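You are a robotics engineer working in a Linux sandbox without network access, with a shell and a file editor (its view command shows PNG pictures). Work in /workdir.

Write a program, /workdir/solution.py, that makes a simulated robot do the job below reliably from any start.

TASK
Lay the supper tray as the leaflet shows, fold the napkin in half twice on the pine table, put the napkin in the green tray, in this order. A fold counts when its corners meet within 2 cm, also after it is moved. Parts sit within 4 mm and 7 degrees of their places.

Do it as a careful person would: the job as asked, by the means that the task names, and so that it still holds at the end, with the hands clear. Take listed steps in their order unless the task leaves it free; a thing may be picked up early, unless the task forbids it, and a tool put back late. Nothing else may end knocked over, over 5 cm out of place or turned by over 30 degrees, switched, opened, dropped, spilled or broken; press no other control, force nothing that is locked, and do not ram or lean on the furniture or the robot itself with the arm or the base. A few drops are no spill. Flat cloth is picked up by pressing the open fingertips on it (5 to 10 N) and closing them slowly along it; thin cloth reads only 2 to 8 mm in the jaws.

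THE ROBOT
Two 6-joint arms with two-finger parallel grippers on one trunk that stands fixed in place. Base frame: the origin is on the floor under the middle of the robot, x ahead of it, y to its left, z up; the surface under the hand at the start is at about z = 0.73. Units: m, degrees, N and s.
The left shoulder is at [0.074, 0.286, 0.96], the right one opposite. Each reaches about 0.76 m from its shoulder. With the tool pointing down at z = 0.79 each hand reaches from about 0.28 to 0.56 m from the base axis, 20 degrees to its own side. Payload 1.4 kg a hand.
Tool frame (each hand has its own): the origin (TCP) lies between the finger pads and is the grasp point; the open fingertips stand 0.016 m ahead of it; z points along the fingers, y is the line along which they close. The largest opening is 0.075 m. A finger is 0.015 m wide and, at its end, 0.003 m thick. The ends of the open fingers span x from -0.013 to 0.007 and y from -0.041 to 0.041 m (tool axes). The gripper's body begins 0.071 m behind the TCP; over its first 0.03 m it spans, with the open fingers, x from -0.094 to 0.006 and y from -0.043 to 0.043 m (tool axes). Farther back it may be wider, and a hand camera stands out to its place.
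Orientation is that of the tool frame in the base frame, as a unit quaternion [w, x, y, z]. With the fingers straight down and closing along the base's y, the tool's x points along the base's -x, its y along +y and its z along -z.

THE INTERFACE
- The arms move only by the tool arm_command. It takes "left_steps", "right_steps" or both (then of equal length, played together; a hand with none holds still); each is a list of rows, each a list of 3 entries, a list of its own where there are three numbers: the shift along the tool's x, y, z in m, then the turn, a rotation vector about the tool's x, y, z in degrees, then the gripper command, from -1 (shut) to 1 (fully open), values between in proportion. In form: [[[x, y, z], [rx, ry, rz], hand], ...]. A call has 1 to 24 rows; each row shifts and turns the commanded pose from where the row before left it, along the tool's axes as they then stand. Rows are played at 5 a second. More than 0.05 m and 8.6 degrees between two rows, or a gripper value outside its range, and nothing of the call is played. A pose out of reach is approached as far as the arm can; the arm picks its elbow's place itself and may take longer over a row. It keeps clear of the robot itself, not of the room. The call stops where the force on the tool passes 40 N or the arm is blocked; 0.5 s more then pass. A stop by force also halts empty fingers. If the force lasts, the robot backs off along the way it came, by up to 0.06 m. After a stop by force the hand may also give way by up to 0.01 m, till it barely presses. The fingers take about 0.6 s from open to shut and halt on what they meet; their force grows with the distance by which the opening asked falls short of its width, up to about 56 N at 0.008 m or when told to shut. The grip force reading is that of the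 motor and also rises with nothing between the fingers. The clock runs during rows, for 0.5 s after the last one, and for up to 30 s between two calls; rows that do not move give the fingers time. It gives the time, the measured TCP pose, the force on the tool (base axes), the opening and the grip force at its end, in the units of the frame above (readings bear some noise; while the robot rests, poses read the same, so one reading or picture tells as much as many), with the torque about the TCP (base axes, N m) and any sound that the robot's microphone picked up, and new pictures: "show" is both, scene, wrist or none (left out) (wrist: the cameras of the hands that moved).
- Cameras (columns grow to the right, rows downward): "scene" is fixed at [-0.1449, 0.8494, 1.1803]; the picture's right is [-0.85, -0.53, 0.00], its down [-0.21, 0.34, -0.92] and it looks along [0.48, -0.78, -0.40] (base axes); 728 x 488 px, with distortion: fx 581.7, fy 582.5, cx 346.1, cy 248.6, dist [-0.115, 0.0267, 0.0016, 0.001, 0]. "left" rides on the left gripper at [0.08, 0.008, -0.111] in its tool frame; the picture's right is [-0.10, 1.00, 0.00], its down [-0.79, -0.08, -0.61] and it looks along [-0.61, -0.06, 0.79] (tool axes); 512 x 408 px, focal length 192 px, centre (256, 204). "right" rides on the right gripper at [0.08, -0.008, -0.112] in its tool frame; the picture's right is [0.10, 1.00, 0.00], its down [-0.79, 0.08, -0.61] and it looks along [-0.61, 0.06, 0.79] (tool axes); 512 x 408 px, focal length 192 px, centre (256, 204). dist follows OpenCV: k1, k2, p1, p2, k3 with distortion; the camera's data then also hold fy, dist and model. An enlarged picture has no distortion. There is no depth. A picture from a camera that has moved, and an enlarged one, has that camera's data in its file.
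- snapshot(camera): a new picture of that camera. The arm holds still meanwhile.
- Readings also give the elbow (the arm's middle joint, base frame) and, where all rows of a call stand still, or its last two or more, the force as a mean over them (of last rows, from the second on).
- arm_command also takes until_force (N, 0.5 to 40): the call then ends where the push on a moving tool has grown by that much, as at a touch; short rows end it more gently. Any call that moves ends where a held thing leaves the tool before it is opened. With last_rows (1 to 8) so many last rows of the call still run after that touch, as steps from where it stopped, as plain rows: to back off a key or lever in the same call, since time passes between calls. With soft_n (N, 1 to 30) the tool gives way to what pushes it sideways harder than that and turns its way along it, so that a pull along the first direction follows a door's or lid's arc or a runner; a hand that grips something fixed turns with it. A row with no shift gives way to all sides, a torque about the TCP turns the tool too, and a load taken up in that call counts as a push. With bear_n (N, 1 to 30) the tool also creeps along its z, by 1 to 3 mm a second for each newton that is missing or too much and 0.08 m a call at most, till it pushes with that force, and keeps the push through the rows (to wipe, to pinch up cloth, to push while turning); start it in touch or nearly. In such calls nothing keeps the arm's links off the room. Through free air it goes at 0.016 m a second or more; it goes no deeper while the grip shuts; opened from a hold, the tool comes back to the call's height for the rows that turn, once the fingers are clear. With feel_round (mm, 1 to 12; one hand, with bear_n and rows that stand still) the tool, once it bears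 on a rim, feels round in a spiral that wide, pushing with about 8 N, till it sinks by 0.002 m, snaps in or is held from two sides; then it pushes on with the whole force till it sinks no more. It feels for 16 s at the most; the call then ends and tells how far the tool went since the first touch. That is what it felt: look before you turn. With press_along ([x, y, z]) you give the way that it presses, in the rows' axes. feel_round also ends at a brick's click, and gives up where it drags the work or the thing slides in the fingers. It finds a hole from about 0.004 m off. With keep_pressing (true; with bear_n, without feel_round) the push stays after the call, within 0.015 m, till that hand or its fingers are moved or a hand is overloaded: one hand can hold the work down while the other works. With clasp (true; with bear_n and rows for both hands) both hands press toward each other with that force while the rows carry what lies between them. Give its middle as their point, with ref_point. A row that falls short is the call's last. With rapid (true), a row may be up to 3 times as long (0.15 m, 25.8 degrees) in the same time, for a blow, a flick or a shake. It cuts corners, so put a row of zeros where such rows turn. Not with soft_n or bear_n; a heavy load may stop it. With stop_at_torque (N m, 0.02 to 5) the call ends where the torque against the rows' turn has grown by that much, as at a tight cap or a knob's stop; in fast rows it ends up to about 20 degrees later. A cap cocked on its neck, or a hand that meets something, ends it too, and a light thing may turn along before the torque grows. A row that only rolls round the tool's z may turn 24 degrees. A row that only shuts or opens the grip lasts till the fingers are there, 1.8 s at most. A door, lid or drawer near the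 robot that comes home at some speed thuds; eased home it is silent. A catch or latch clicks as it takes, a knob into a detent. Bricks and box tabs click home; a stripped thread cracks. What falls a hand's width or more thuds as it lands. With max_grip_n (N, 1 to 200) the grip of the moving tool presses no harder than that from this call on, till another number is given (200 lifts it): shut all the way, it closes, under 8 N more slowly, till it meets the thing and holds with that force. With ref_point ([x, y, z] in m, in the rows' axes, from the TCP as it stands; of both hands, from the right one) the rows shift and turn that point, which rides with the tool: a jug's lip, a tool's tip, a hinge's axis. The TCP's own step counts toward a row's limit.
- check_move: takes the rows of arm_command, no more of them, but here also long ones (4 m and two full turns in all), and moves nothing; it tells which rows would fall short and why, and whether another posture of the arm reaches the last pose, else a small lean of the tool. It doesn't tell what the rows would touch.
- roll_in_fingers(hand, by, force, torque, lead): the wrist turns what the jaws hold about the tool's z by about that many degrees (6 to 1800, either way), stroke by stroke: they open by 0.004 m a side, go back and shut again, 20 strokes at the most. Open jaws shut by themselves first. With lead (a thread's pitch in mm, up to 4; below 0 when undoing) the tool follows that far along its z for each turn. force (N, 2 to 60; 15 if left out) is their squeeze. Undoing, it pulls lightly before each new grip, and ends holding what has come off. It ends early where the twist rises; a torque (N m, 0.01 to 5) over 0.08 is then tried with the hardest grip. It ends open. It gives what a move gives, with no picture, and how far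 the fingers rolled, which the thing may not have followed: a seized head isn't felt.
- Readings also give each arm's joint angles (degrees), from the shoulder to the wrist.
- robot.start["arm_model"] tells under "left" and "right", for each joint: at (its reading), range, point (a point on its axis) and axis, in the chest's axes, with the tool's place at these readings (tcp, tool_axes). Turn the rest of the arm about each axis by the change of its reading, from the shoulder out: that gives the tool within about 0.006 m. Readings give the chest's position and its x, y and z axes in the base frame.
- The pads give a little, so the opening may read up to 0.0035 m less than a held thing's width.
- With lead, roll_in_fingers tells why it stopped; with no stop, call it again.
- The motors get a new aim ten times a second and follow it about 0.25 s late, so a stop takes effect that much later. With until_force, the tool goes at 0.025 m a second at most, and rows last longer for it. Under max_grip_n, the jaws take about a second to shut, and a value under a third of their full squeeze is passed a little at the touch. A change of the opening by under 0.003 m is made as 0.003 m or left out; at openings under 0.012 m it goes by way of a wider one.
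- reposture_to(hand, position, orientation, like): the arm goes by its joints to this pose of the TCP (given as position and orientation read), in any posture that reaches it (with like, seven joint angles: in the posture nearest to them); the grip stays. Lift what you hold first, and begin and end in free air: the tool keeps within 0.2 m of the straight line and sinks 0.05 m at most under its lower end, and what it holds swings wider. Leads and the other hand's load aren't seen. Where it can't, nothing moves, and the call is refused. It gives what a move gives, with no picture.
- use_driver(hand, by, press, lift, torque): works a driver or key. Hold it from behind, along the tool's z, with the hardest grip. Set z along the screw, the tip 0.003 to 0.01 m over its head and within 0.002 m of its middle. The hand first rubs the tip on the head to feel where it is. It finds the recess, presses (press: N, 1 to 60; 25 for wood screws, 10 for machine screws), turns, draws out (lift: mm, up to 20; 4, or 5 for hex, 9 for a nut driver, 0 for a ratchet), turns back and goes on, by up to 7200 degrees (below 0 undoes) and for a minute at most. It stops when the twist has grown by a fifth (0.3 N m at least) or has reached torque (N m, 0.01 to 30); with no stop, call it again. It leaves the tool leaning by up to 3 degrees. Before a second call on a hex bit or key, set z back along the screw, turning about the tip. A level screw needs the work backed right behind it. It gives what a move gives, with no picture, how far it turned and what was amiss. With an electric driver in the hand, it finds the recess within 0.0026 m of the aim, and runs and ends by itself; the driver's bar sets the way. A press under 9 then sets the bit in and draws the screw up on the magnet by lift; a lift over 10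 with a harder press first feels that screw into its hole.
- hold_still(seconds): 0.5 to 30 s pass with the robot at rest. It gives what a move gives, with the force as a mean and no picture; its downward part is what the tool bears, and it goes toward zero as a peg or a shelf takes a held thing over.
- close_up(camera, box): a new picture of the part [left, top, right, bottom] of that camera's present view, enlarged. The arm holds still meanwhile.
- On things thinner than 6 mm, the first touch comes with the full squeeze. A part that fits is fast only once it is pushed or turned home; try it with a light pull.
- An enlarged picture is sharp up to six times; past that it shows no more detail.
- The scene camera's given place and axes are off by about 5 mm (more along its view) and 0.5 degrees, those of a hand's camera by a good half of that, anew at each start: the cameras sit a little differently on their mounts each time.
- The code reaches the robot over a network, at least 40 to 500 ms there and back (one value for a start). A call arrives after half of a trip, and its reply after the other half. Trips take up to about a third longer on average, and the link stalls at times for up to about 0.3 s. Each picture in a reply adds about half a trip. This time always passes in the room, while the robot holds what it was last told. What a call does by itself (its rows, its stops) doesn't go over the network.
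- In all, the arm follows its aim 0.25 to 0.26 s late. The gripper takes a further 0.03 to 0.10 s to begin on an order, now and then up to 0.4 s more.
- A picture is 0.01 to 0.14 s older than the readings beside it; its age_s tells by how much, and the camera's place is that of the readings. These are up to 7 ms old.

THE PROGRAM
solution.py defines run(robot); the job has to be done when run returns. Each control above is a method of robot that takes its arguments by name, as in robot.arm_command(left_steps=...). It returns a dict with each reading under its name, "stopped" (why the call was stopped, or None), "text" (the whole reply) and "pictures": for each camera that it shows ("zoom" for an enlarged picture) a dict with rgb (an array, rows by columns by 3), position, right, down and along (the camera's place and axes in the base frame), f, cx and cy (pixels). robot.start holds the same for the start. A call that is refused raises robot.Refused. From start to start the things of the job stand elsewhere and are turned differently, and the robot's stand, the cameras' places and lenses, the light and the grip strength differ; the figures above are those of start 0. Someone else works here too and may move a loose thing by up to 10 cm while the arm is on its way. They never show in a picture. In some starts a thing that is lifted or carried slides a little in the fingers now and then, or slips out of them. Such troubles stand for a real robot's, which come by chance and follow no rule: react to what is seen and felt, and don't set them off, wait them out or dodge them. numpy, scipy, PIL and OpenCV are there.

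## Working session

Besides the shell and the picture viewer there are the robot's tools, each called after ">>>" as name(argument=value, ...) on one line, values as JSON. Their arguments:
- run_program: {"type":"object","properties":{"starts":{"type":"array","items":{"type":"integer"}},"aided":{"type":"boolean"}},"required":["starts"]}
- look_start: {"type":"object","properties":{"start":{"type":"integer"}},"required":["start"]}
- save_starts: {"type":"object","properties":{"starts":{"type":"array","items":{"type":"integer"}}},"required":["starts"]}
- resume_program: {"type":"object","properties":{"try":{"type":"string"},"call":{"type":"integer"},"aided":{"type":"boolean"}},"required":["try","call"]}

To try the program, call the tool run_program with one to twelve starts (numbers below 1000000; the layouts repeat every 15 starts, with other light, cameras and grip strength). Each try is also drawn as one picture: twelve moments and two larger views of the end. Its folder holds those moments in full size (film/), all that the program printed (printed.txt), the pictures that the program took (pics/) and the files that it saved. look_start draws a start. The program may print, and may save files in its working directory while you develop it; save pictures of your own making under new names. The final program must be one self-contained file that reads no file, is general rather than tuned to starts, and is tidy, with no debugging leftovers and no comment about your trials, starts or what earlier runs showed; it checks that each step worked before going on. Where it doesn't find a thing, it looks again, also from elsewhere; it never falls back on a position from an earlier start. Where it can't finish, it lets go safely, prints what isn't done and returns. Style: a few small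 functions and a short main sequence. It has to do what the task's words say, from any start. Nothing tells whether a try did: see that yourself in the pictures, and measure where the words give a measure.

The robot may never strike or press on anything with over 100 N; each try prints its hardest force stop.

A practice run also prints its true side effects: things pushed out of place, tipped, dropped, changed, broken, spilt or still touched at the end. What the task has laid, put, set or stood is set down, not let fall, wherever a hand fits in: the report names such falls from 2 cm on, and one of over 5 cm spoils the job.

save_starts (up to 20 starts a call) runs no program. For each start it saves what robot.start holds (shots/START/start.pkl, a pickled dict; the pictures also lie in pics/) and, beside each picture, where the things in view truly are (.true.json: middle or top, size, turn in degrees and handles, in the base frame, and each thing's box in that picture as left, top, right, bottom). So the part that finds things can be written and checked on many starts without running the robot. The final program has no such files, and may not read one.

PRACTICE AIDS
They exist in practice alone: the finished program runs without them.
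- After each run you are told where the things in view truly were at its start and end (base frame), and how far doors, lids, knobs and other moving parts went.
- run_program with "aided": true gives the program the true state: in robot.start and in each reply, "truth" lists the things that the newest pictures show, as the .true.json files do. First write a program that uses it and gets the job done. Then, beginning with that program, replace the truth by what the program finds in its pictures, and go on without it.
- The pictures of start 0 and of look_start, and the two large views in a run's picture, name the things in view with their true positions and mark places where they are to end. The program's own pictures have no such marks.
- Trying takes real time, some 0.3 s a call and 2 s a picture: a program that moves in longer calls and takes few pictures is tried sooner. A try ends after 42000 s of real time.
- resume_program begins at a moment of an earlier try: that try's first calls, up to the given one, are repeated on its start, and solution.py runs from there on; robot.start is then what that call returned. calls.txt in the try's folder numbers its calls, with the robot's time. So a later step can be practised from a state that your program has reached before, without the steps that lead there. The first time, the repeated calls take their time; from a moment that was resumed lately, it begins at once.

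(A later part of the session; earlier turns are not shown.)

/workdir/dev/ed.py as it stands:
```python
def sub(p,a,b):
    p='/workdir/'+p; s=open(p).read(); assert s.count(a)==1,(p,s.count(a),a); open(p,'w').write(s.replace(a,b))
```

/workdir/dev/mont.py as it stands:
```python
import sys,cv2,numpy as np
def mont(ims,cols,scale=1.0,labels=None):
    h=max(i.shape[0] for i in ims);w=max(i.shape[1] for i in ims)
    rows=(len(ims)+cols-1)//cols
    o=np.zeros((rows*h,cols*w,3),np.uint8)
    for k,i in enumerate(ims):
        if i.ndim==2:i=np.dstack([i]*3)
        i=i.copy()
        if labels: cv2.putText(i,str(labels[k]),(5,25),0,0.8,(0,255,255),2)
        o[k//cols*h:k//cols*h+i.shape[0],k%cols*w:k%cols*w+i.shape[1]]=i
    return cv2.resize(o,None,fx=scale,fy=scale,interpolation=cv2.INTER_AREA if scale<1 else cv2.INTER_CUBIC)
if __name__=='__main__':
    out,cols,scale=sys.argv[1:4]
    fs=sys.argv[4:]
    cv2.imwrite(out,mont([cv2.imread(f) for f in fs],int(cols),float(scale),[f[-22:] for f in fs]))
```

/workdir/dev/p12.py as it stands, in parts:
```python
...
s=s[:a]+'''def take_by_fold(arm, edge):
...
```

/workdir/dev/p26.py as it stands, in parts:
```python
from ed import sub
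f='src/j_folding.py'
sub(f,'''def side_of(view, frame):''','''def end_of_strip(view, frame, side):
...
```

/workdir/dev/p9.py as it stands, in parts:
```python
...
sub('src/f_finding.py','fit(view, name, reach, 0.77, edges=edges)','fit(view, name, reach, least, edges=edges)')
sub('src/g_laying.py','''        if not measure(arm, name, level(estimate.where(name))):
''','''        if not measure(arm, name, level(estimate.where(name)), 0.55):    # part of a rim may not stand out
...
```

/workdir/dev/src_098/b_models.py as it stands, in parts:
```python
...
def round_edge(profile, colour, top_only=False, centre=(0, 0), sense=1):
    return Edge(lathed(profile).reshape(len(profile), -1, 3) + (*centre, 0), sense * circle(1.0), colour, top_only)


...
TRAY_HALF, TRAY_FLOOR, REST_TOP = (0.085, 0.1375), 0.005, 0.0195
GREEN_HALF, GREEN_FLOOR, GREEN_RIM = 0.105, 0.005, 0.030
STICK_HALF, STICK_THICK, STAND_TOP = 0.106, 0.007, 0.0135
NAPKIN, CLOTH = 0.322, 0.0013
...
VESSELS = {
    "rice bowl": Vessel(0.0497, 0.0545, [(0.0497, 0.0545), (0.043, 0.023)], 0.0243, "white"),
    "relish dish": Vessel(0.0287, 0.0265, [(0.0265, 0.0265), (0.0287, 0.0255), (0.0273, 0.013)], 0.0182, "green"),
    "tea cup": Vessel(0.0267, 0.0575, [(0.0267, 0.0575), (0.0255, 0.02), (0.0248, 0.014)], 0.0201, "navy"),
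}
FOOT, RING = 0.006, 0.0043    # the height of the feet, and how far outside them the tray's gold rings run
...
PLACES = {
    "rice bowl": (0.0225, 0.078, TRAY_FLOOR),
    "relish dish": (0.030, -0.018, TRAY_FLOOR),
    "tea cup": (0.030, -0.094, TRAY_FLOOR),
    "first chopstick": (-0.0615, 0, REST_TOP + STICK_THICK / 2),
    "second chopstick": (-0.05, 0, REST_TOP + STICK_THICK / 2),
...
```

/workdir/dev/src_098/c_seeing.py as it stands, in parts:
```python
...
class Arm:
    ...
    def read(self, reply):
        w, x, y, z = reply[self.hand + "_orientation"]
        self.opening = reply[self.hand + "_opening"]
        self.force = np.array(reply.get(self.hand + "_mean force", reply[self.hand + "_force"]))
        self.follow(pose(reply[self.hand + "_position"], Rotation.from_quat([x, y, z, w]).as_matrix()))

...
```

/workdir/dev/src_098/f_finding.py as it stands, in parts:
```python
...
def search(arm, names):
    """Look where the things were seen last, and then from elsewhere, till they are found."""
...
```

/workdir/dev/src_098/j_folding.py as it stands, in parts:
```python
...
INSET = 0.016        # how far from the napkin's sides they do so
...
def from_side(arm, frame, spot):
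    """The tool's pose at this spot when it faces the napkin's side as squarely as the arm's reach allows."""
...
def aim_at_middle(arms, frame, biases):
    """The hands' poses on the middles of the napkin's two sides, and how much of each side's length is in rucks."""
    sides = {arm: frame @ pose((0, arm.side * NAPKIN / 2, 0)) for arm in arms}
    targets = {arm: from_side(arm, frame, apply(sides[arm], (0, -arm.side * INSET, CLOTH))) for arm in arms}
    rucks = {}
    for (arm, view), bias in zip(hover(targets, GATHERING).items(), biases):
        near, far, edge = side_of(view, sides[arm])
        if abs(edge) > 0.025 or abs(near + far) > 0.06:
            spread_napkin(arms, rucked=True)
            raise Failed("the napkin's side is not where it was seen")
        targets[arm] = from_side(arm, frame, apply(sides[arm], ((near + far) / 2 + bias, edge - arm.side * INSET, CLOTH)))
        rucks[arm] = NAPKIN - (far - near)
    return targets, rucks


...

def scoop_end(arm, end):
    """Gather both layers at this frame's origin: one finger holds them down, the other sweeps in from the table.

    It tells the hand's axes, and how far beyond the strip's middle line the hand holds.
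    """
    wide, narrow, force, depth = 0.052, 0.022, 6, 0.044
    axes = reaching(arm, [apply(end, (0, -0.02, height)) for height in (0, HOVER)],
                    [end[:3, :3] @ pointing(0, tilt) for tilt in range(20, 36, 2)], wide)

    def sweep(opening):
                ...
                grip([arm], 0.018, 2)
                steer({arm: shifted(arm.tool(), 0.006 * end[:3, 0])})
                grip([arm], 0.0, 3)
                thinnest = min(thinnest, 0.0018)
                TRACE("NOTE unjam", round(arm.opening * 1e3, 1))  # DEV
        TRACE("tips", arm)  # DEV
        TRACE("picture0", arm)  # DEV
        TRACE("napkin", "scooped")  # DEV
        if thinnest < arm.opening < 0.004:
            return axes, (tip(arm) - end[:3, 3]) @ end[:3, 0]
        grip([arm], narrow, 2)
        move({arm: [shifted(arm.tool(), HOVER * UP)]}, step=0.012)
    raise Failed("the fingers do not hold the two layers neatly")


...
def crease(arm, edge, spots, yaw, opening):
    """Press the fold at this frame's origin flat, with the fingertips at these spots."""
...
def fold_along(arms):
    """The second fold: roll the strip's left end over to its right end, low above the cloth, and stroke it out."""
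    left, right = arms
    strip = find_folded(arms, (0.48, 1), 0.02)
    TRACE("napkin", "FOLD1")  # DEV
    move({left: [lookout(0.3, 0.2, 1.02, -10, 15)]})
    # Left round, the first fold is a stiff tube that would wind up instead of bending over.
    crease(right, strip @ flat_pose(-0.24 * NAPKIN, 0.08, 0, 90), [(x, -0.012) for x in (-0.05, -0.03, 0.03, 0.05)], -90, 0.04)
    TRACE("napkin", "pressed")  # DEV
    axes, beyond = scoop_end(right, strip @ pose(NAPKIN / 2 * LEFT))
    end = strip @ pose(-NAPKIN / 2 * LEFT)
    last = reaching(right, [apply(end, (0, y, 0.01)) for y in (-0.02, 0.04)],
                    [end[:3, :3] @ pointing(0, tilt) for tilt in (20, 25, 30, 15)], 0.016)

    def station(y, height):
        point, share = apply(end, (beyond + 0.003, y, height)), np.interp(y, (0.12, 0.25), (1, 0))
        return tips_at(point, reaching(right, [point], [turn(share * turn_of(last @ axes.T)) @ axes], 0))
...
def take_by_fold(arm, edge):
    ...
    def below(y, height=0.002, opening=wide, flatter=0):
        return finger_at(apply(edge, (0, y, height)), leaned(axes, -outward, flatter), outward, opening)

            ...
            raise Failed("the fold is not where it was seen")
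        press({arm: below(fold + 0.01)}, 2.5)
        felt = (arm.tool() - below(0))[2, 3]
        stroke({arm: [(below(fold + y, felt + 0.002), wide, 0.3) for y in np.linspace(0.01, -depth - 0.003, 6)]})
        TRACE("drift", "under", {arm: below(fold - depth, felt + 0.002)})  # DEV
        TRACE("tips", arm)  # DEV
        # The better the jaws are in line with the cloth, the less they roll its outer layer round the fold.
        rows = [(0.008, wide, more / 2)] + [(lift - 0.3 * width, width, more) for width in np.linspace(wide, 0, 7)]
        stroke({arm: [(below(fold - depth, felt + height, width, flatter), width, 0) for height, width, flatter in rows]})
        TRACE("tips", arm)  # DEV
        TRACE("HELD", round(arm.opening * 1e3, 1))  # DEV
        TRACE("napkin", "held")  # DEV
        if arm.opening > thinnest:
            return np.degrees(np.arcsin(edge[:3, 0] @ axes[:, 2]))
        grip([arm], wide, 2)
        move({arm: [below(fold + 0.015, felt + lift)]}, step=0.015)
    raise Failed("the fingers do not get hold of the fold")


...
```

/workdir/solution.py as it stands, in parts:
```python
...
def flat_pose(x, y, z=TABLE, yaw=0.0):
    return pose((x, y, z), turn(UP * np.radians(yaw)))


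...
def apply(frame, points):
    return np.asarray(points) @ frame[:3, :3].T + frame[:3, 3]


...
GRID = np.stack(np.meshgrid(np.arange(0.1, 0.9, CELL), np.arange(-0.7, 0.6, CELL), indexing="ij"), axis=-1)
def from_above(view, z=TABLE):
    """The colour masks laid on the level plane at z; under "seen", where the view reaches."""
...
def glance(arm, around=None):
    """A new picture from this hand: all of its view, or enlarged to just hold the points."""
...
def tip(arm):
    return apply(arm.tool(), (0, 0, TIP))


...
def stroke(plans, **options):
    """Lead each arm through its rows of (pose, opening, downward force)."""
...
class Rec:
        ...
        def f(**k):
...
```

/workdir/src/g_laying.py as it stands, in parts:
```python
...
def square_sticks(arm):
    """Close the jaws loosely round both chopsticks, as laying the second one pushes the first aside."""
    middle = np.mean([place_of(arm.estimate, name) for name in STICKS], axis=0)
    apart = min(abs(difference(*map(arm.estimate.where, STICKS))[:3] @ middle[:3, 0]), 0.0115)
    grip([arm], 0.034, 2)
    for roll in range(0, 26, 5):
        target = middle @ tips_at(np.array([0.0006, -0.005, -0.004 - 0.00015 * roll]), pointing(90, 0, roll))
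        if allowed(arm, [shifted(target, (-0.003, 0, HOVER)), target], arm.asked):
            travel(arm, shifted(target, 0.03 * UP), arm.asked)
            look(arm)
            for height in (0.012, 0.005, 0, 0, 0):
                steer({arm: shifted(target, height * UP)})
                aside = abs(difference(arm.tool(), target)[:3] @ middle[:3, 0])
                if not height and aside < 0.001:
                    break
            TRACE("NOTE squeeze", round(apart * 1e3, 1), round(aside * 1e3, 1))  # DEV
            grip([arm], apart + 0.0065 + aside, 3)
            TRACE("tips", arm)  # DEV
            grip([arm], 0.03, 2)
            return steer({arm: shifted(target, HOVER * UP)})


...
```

```bash
cd /workdir; cat src/b_models.py
```

```text
# ---------------------------------------------------------------- what things look like

class Edge(namedtuple("Edge", "rows outward colour top_only")):
    """The outermost of some rows of points, one under the other; its colour falls off outward.

    With top_only it counts only where the topmost row is outermost.
    """

    def seen_from(self, camera):
        rays = self.rows - camera[:3, 3]
        outermost = np.arctan2(np.sum(rays * self.outward, axis=2), -rays[..., 2]).argmax(axis=0)
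        points = self.rows[outermost, np.arange(len(outermost))]
        return points, np.cross(UP, self.outward), ~(self.top_only & (outermost > 0))


class Silhouette(namedtuple("Silhouette", "body cover colour")):
    """The outline of a convex body, where another one does not cover it."""

    def seen_from(self, camera):
        def flat(points):
            local = apply(np.linalg.inv(camera), points)
            return np.float32(1000 * local[:, :2] / local[:, 2:])

        corners = self.body[cv2.convexHull(flat(self.body), clockwise=True, returnPoints=False).ravel()]
        points = np.concatenate([np.linspace(a, b, 1 + int(np.linalg.norm(b - a) / 0.004), endpoint=False)
                                 for a, b in zip(corners, np.roll(corners, -1, axis=0))])
        ways, cover = np.roll(points, -1, axis=0) - points, cv2.convexHull(flat(self.cover))
        shown = [cv2.pointPolygonTest(cover, point.tolist(), True) < -5 for point in flat(points + ways / 2)]
        return points + ways / 2, unit(ways), np.array(shown)


PINE_WARMTH, PINE_TINT, PINE_LIGHT = 0.39, 0.04, 115
CONTRAST = {
    "red": lambda r, g, b: r - 1.6 * g + 0.45 * b,
    "gold": lambda r, g, b: g - 0.6 * b,
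    "green": lambda r, g, b: (1.5 * g - r - 0.5 * b) * 70 / (g + 60),
    "celadon": lambda r, g, b: 1.6 * g - r,
    "navy": lambda r, g, b: b - r,
    "white": lambda r, g, b: np.minimum(r, b),
}


def lathed(profile):
    return np.concatenate([circle(radius) + z * UP for radius, z in profile])


def round_edge(profile, colour, top_only=False, centre=(0, 0), sense=1):
    return Edge(lathed(profile).reshape(len(profile), -1, 3) + (*centre, 0), sense * circle(1.0), colour, top_only)


def straight_edges(corners, heights, colour, trim, top_only=False):
    """The sides of an anticlockwise polygon, without its corners."""
    corners, edges = np.pad(corners, ((0, 0), (0, 1))), []
    for a, b in zip(corners, np.roll(corners, -1, axis=0)):
        along, count = unit(b - a), max(6, int(np.linalg.norm(b - a) / 0.008))
        rows = np.array([np.linspace(a + trim * along, b - trim * along, count) + z * UP for z in heights])
        edges.append(Edge(rows, np.tile(np.cross(along, UP), (count, 1)), colour, top_only))
    return edges


def rectangle(x, y):
    return np.array([(x, y), (-x, y), (-x, -y), (x, -y)])


TRAY_HALF, TRAY_FLOOR, REST_TOP = (0.085, 0.1375), 0.005, 0.0195
GREEN_HALF, GREEN_FLOOR, GREEN_RIM = 0.105, 0.005, 0.030
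STICK_HALF, STICK_THICK, STAND_TOP = 0.106, 0.007, 0.0135
NAPKIN, CLOTH = 0.322, 0.0013

# What stands in the hands' way: half its ground plan, its height, and how much it leans back.
Box = namedtuple("Box", "half height slope")
BOXES = {
    "tray": Box(TRAY_HALF, 0.012, 0),
    "green tray": Box((GREEN_HALF, GREEN_HALF), GREEN_RIM, 0),
    "stand": Box((0.032, 0.095), 0.02, 0),
    "leaflet": Box((0.09, 0.21), 0.27, 0.7),
}

# The rim's radius and height, the same for points down the wall, and the radius of the foot.
Vessel = namedtuple("Vessel", "radius height wall foot colour")
VESSELS = {
    "rice bowl": Vessel(0.0497, 0.0545, [(0.0497, 0.0545), (0.043, 0.023)], 0.0243, "white"),
    "relish dish": Vessel(0.0287, 0.0265, [(0.0265, 0.0265), (0.0287, 0.0255), (0.0273, 0.013)], 0.0182, "green"),
    "tea cup": Vessel(0.0267, 0.0575, [(0.0267, 0.0575), (0.0255, 0.02), (0.0248, 0.014)], 0.0201, "navy"),
}
FOOT, RING = 0.006, 0.0043    # the height of the feet, and how far outside them the tray's gold rings run
STICKS = ("first chopstick", "second chopstick")

# The leaflet's steps, as places in the tray's frame: x away from the diner, y to the diner's left.
PLACES = {
    "rice bowl": (0.0225, 0.078, TRAY_FLOOR),
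    "relish dish": (0.030, -0.018, TRAY_FLOOR),
    "tea cup": (0.030, -0.094, TRAY_FLOOR),
    "first chopstick": (-0.0615, 0, REST_TOP + STICK_THICK / 2),
    "second chopstick": (-0.05, 0, REST_TOP + STICK_THICK / 2),
}
# The jaws' opening before a thing is taken, while it is held, and to let it go.
OPENINGS = {"rice bowl": (0.03, 0.005, 0.02), "relish dish": (WIDE, 0.057, 0.068),
            "tea cup": (WIDE, 0.053, 0.066), **dict.fromkeys(STICKS, (0.018, 0.006, 0.0095))}

STICK_PLAN = rectangle(0.003, STICK_HALF) * [(0.8, 1), (0.8, 1), (1.17, 1), (1.17, 1)]
# A chopstick's outline, and that of its top alone for when its sides are in the shade. The third edge is the thick end.
STICK_OUTLINES = [straight_edges(STICK_PLAN, heights, "white", 0.001) for heights in ((0.003, -0.003), (0.003,))]
BODIES = {**{name: lathed([*v.wall, (v.foot, 0)]) for name, v in VESSELS.items()},
          **dict.fromkeys(STICKS, np.concatenate([side.rows[0] for side in STICK_OUTLINES[0]]))}
EDGES = {
    # The vessels are known by their rims alone, as their glossy walls mirror what they stand on.
    "rice bowl": [round_edge([VESSELS["rice bowl"][:2]], "white")],
    "relish dish": [round_edge([VESSELS["relish dish"][:2]], "celadon")],
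    "tea cup": [round_edge([(0.0267, 0.0575), (0.0255, 0.013)], "navy", True),
                round_edge([(0.0235, 0.0575)], "navy", sense=-1)],
    "tray": straight_edges(rectangle(*TRAY_HALF), (0.013, 0.004), "red", 0.016)
    + [round_edge([(v.foot + RING + sense * 0.002, z) for z in (0.010, TRAY_FLOOR)], "gold", True, PLACES[name][:2], sense)
       for name, v in VESSELS.items() for sense in (1, -1)],
    "green tray": straight_edges(rectangle(GREEN_HALF, GREEN_HALF), (GREEN_RIM, 0), "green", 0.02, True),
}


def side_edges(name):
    """Of a vessel that shows from the side, as it does in the hand, all of the outline is used."""
    vessel = VESSELS[name]
    body, foot = (lathed([*part, (vessel.foot, FOOT)]) for part in (vessel.wall, [(vessel.foot, 0)]))
    return [Silhouette(body, foot, vessel.colour), Silhouette(foot, body, vessel.colour), *EDGES[name][1:]]


# Convex pieces of the gripper in the tool's frame; a finger's y counts from its inner face.
FINGER = [
    [(0.006, 0, TIP), (0.006, 0.003, TIP), (-0.009, 0, TIP), (-0.009, 0.003, TIP),
     (0.006, 0, -0.056), (0.006, 0.022, -0.056), (-0.05, 0, -0.056), (-0.05, 0.022, -0.056)],
    [(-0.009, 0, TIP), (-0.094, 0, -0.05), (-0.094, 0.008, -0.056), (0, 0, -0.056), (0, 0.02, -0.056)],
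]
PALM = list(itertools.product((-0.09, 0.006), (-0.05, 0.05), (-0.056, -0.1)))
WRIST = [list(itertools.product((0.0, 0.1), (-0.025, 0.025), (-0.1, -0.135))),
         list(itertools.product((-0.09, 0.0), (-0.045, 0.045), (-0.1, -0.2)))]
FINGER_END = np.array([(0.005, 0.0077, -0.012), (0.006, 0.0027, 0.015), (0.006, 0.0002, TIP),
                       (-0.008, 0.0002, TIP), (-0.02, 0.0002, 0.004)])


def gripper_pieces(opening):
    return [(np.array(piece) + [0, opening / 2, 0]) * [1, side, 1]
            for piece in FINGER for side in (1, -1)] + [np.array(PALM)]
```

```bash
cd /workdir/dev; cat > t126.py <<'EOF'
from off import *
import re,glob,sys
VERB[0]=False
R=[]
for d in sorted(glob.glob('/workdir/runs/*_start*')):
    run=d.split('/')[-1]
    if run[:3] not in sys.argv[1:]: continue
    L=open(d+'/out.txt').read().split('\n')
    v=lambda s:np.array(s.split(),float)
    for i,l in enumerate(L):
        if 'NOTE squeeze' not in l: continue
        pre='\n'.join(L[:i]); post='\n'.join(L[i:])
        try:
            b=[v(re.findall(r'ERR %s chopstick est-true \[.*?\] true-place \[(.*?)\]'%n,pre)[-1]) for n in('first','second')]
            a=[v(re.findall(r'FINAL   ERR %s chopstick est-true \[.*?\] true-place \[(.*?)\]'%n,post)[0]) for n in('first','second')]
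        except IndexError: continue
        o=re.search(r'o=([\d.]+)',L[i+1]).group(1)
        print(run[9:],l.strip()[5:],'o',o,'before %4.1f %4.1f'%(b[0][0],b[1][0]),'after %4.1f %4.1f'%(a[0][0],a[1][0]),'apart %4.1f'%(11+a[1][0]-a[0][0]),'o-apart %.1f'%(float(o)-(11+a[1][0]-a[0][0])), 'mid %.1f'%((a[0][0]+a[1][0])/2))
EOF
python3 t126.py 079 089 098
```

```text
291 squeeze 11.5 0.4 o 17.9 before -1.5 -2.0 after -1.5 -2.0 apart 10.5 o-apart 7.4 mid -1.8
292 squeeze 10.9 1.0 o 17.8 before -1.5 -1.0 after -0.5 -2.0 apart  9.5 o-apart 8.3 mid -1.2
294 squeeze 11.5 0.6 o 18.6 before -1.5 -1.0 after  1.5 -2.0 apart  7.5 o-apart 11.1 mid -0.2
295 squeeze 11.5 0.6 o 18.6 before -1.5 -1.0 after -2.5 -3.0 apart 10.5 o-apart 8.1 mid -2.8
295 squeeze 9.8 0.3 o 17.7 before -1.5 -3.0 after -1.5 -2.0 apart 10.5 o-apart 7.2 mid -1.8
296 squeeze 11.5 0.7 o 18.6 before  1.5  0.0 after -1.5 -2.0 apart 10.5 o-apart 8.1 mid -1.8
299 squeeze 9.8 0.1 o 16.0 before  1.5 -0.0 after  1.5 -2.0 apart  7.5 o-apart 8.5 mid -0.2
304 squeeze 11.5 0.1 o 17.7 before  0.5  2.0 after  1.5  0.0 apart  9.5 o-apart 8.2 mid 0.8
309 squeeze 11.5 1.5 o 19.8 before -0.5 -1.0 after -1.5 -1.0 apart 11.5 o-apart 8.3 mid -1.2
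310 squeeze 11.5 0.7 o 18.9 before  0.5  0.0 after -0.5 -2.0 apart  9.5 o-apart 9.4 mid -1.2
319 squeeze 11.5 0.4 o 18.0 before -1.5  0.0 after  2.5 -2.0 apart  6.5 o-apart 11.5 mid 0.2
334 squeeze 11.5 0.4 o 18.7 before -0.5  0.0 after  0.5 -1.0 apart  9.5 o-apart 9.2 mid -0.2
335 squeeze 11.5 0.5 o 18.0 before  1.5 -1.0 after  2.5 -1.0 apart  7.5 o-apart 10.5 mid 0.8
336 squeeze 11.5 0.2 o 17.9 before -0.5 -1.0 after  0.5 -2.0 apart  8.5 o-apart 9.4 mid -0.8
337 squeeze 10.7 0.7 o 17.7 before  1.5 -1.0 after -0.5 -2.0 apart  9.5 o-apart 8.2 mid -1.2
338 squeeze 11.5 0.0 o 17.8 before -2.5  1.0 after  1.5  0.0 apart  9.5 o-apart 8.3 mid 0.8
339 squeeze 11.5 0.2 o 18.0 before -1.5 -2.0 after  1.5 -1.0 apart  8.5 o-apart 9.5 mid 0.2
340 squeeze 11.5 0.1 o 17.9 before -0.5  0.0 after  1.5  0.0 apart  9.5 o-apart 8.4 mid 0.8
341 squeeze 11.5 0.7 o 18.7 before -0.5  1.0 after  0.5 -1.0 apart  9.5 o-apart 9.2 mid -0.2
342 squeeze 11.5 0.6 o 18.9 before -0.5  0.0 after  0.5 -2.0 apart  8.5 o-apart 10.4 mid -0.8
342 squeeze 11.5 0.1 o 17.8 before -1.5  1.0 after  0.5 -1.0 apart  9.5 o-apart 8.3 mid -0.2
342 squeeze 11.5 0.1 o 17.8 before -0.5  0.0 after  0.5 -1.0 apart  9.5 o-apart 8.3 mid -0.2
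343 squeeze 10.4 0.2 o 18.8 before -0.5 -4.0 after -1.5 -2.0 apart 10.5 o-apart 8.3 mid -1.8
344 squeeze 11.0 0.8 o 17.9 before  0.5 -1.0 after  0.5 -1.0 apart  9.5 o-apart 8.4 mid -0.2
345 squeeze 10.3 0.1 o 18.6 before  1.5 -0.0 after  2.5 -0.0 apart  8.5 o-apart 10.1 mid 1.2
346 squeeze 11.3 0.2 o 19.0 before  0.5 -1.0 after  0.5  0.0 apart 10.5 o-apart 8.5 mid 0.2
347 squeeze 11.5 0.8 o 18.7 before -0.5  1.0 after  0.5 -0.0 apart 10.5 o-apart 8.2 mid 0.2
348 squeeze 11.5 0.9 o 18.9 before -0.5 -2.0 after  0.5 -1.0 apart  9.5 o-apart 9.4 mid -0.2
349 squeeze 11.5 1.0 o 18.9 before -0.5 -1.0 after  2.5 -2.0 apart  6.5 o-apart 12.4 mid 0.2
350 squeeze 11.1 0.7 o 18.7 before  0.5 -1.0 after -0.5 -2.0 apart  9.5 o-apart 9.2 mid -1.2
351 squeeze 11.5 0.1 o 17.8 before -0.5 -1.0 after  0.5 -1.0 apart  9.5 o-apart 8.3 mid -0.2
353 squeeze 10.6 0.0 o 16.9 before -0.5 -1.0 after  0.5 -1.0 apart  9.5 o-apart 7.4 mid -0.2
355 squeeze 11.5 0.7 o 18.9 before -1.5 -1.0 after -0.5 -1.0 apart 10.5 o-apart 8.4 mid -0.8
357 squeeze 11.5 0.8 o 19.0 before -0.5  0.0 after -0.5 -1.0 apart 10.5 o-apart 8.5 mid -0.8
362 squeeze 8.7 0.2 o 15.1 before  0.5 -1.0 after  3.5 -2.0 apart  5.5 o-apart 9.6 mid 0.8
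362 squeeze 7.7 0.0 o 13.6 before  3.5 -2.0 after  1.5 -3.0 apart  6.5 o-apart 7.1 mid -0.8
363 squeeze 11.5 1.0 o 18.9 before -1.5 -1.0 after  1.5 -1.0 apart  8.5 o-apart 10.4 mid 0.2
363 squeeze 8.7 0.7 o 18.2 before  1.5 -1.0 after  1.5 -4.0 apart  5.5 o-apart 12.7 mid -1.2
364 squeeze 11.5 0.9 o 18.9 before -0.5 -1.0 after  1.5 -2.0 apart  7.5 o-apart 11.4 mid -0.2
379 squeeze 11.5 0.6 o 18.6 before  0.5  0.0 after  1.5 -2.0 apart  7.5 o-apart 11.1 mid -0.2
```

```bash
cd /workdir/dev; python3 - <<'EOF'
from ed import sub
sub('src/j_folding.py','''def scoop_end(arm, end):
''','''def layer_left(arm, end):
    """Whether cloth still lies flat beyond the outer finger, which then has taken the top layer alone."""
    beyond = np.abs((GRID - tip(arm)[:2]) @ end[:2, :2] - (0.015, 0.021)) < (0.01, 0.007)
    return from_above(glance(arm))["cloth"][beyond.all(axis=2)].mean() > 0.5


def scoop_end(arm, end):
''')
sub('src/j_folding.py','''        if thinnest < arm.opening < 0.004:
            return axes''','''        if thinnest < arm.opening < 0.004 and not layer_left(arm, end):
            return axes''')
sub('src/g_laying.py','''@ middle[:3, 0]), 0.0115)''','''@ middle[:3, 0]), 0.011)''')
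sub('src/g_laying.py','apart + 0.0065 + aside','apart + 0.0076 + aside')
sub('src/b_models.py','"first chopstick": (-0.0615,','"first chopstick": (-0.061,')
sub('src/b_models.py','STICK_HALF, STICK_THICK, STAND_TOP = 0.106,','STICK_HALF, STICK_THICK, STAND_TOP = 0.1053,')
EOF
cat build.py; python3 build.py final; cd ..; awk 'length>120 {print FILENAME": "FNR": "length}' solution.py; wc solution.py; python3 -m pyflakes solution.py 2>&1 | head; python3 - <<'EOF'
import re,ast
t=open('/workdir/solution.py').read(); tree=ast.parse(t)
names=set()
for n in tree.body:
    if isinstance(n,(ast.FunctionDef,ast.ClassDef)): names.add(n.name)
    if isinstance(n,ast.ClassDef): names|={m.name for m in n.body if isinstance(m,ast.FunctionDef)}
    if isinstance(n,ast.Assign):
        for x in ast.walk(n.targets[0]):
            if isinstance(x,ast.Name): names.add(x.id)
print([n for n in names if len(re.findall(r'\b'+n+r'\b',t))<2])
print(sorted(((f.end_lineno-f.lineno+1,f.name) for f in ast.walk(tree) if isinstance(f,ast.FunctionDef)),reverse=True)[:16], sum(isinstance(f,ast.FunctionDef) for f in tree.body))
EOF
```

```text
"""build.py final | build.py a.py+b.py+.. [RUN:CALL ...] -> solution.py ; RUN:CALL embeds the state after that call (resume(r) restores it)"""
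import sys,glob,pickle,zlib,base64,numpy as np
src=''.join(open(f).read() for f in sorted(glob.glob('/workdir/src/*.py')))
a=sys.argv[1:]
if a==['final']: out=''.join(l for l in src.splitlines(True) if not l.rstrip().endswith('# DEV')).rstrip()+'\n'
else:
    out=src+open('/workdir/dev/head.py').read(); B={}
    for x in a[1:]:
        run,call=x.split(':'); log=pickle.load(open('/workdir/runs/%s/log.pkl'%run.replace('_','_start'),'rb')); call=int(call)
        s={k:v for k,v in log[0][2].items() if k not in('truth','text')}
        s['pictures']={c:{**p,'rgb':np.zeros_like(p['rgb'])} for c,p in s['pictures'].items()}
        T={}
        for e in log[:call+1]:
            for t in e[2].get('truth') or []: T[t['name']]=t
        r=[e[2] for e in log[:call+1] if 'left_position' in e[2]][-1]
        B[int(run.split('_')[1])]=(list(r['left_position'])+list(r['right_position']),base64.b64encode(zlib.compress(pickle.dumps((s,log[call+1][3],T)))).decode())
    out+='\nBLOBS=%r\n'%B
    if a: out+=''.join(open('/workdir/dev/'+f).read() for f in a[0].split('+'))
compile(out,'solution.py','exec'); open('/workdir/solution.py','w').write(out); print(len(out.splitlines()),'lines')
1867 lines
solution.py: 303: 123
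solution.py: 1504: 122
solution.py: 1710: 127
solution.py: 1757: 122
 1867 11519 91554 solution.py
python3.13: No module named pyflakes
['GREEN_FLOOR']
[(32, 'scoop_end'), (30, 'fold_along'), (29, 'spread_napkin'), (28, 'plan_grip'), (27, 'take_by_fold'), (26, 'spot_stick'), (25, 'free_corner'), (25, 'fold_across'), (25, 'find_edge'), (23, 'play'), (23, 'lay_tray'), (22, 'survey'), (22, 'pick_up'), (22, 'measure'), (21, 'plan_way'), (21, 'lay')] 122
```

```bash
cd /workdir/dev; python3 - <<'EOF'
from ed import sub
sub('src/b_models.py','''    + [round_edge([(v.foot + RING + sense * 0.002, z) for z in (0.010, TRAY_FLOOR)], "gold", True, PLACES[name][:2], sense)
       for name, v in VESSELS.items() for sense in (1, -1)],''','''    + [round_edge([(v.foot + RING + sense * 0.002, z) for z in (0.010, TRAY_FLOOR)], "gold", True,
                  PLACES[name][:2], sense) for name, v in VESSELS.items() for sense in (1, -1)],''')
sub('src/b_models.py','GREEN_HALF, GREEN_FLOOR, GREEN_RIM = 0.105, 0.005, 0.030','GREEN_HALF, GREEN_RIM = 0.105, 0.030')
sub('src/j_folding.py','''        targets[arm] = from_side(arm, frame, apply(sides[arm], ((near + far) / 2 + bias, edge - arm.side * INSET, CLOTH)))
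''','''        spot = apply(sides[arm], ((near + far) / 2 + bias, edge - arm.side * INSET, CLOTH))
        targets[arm] = from_side(arm, frame, spot)
''')
sub('src/j_folding.py','''    crease(right, strip @ flat_pose(-0.24 * NAPKIN, 0.08, 0, 90), [(x, -0.012) for x in (-0.05, -0.03, 0.03, 0.05)], -90, 0.04)
''','''    first_fold = strip @ flat_pose(-0.24 * NAPKIN, 0.08, 0, 90)
    crease(right, first_fold, [(x, -0.012) for x in (-0.05, -0.03, 0.03, 0.05)], -90, 0.04)
''')
sub('src/j_folding.py','''        stroke({arm: [(below(fold - depth, felt + height, width, flatter), width, 0) for height, width, flatter in rows]})
''','''        stroke({arm: [(below(fold - depth, felt + height, width, flatter), width, 0)
                      for height, width, flatter in rows]})
''')
EOF
python3 build.py final; awk 'length>120 {print FILENAME": "FNR": "length}' ../solution.py; python3 build.py; cp -r ../src src_099
```

```text
1870 lines
2026 lines
```

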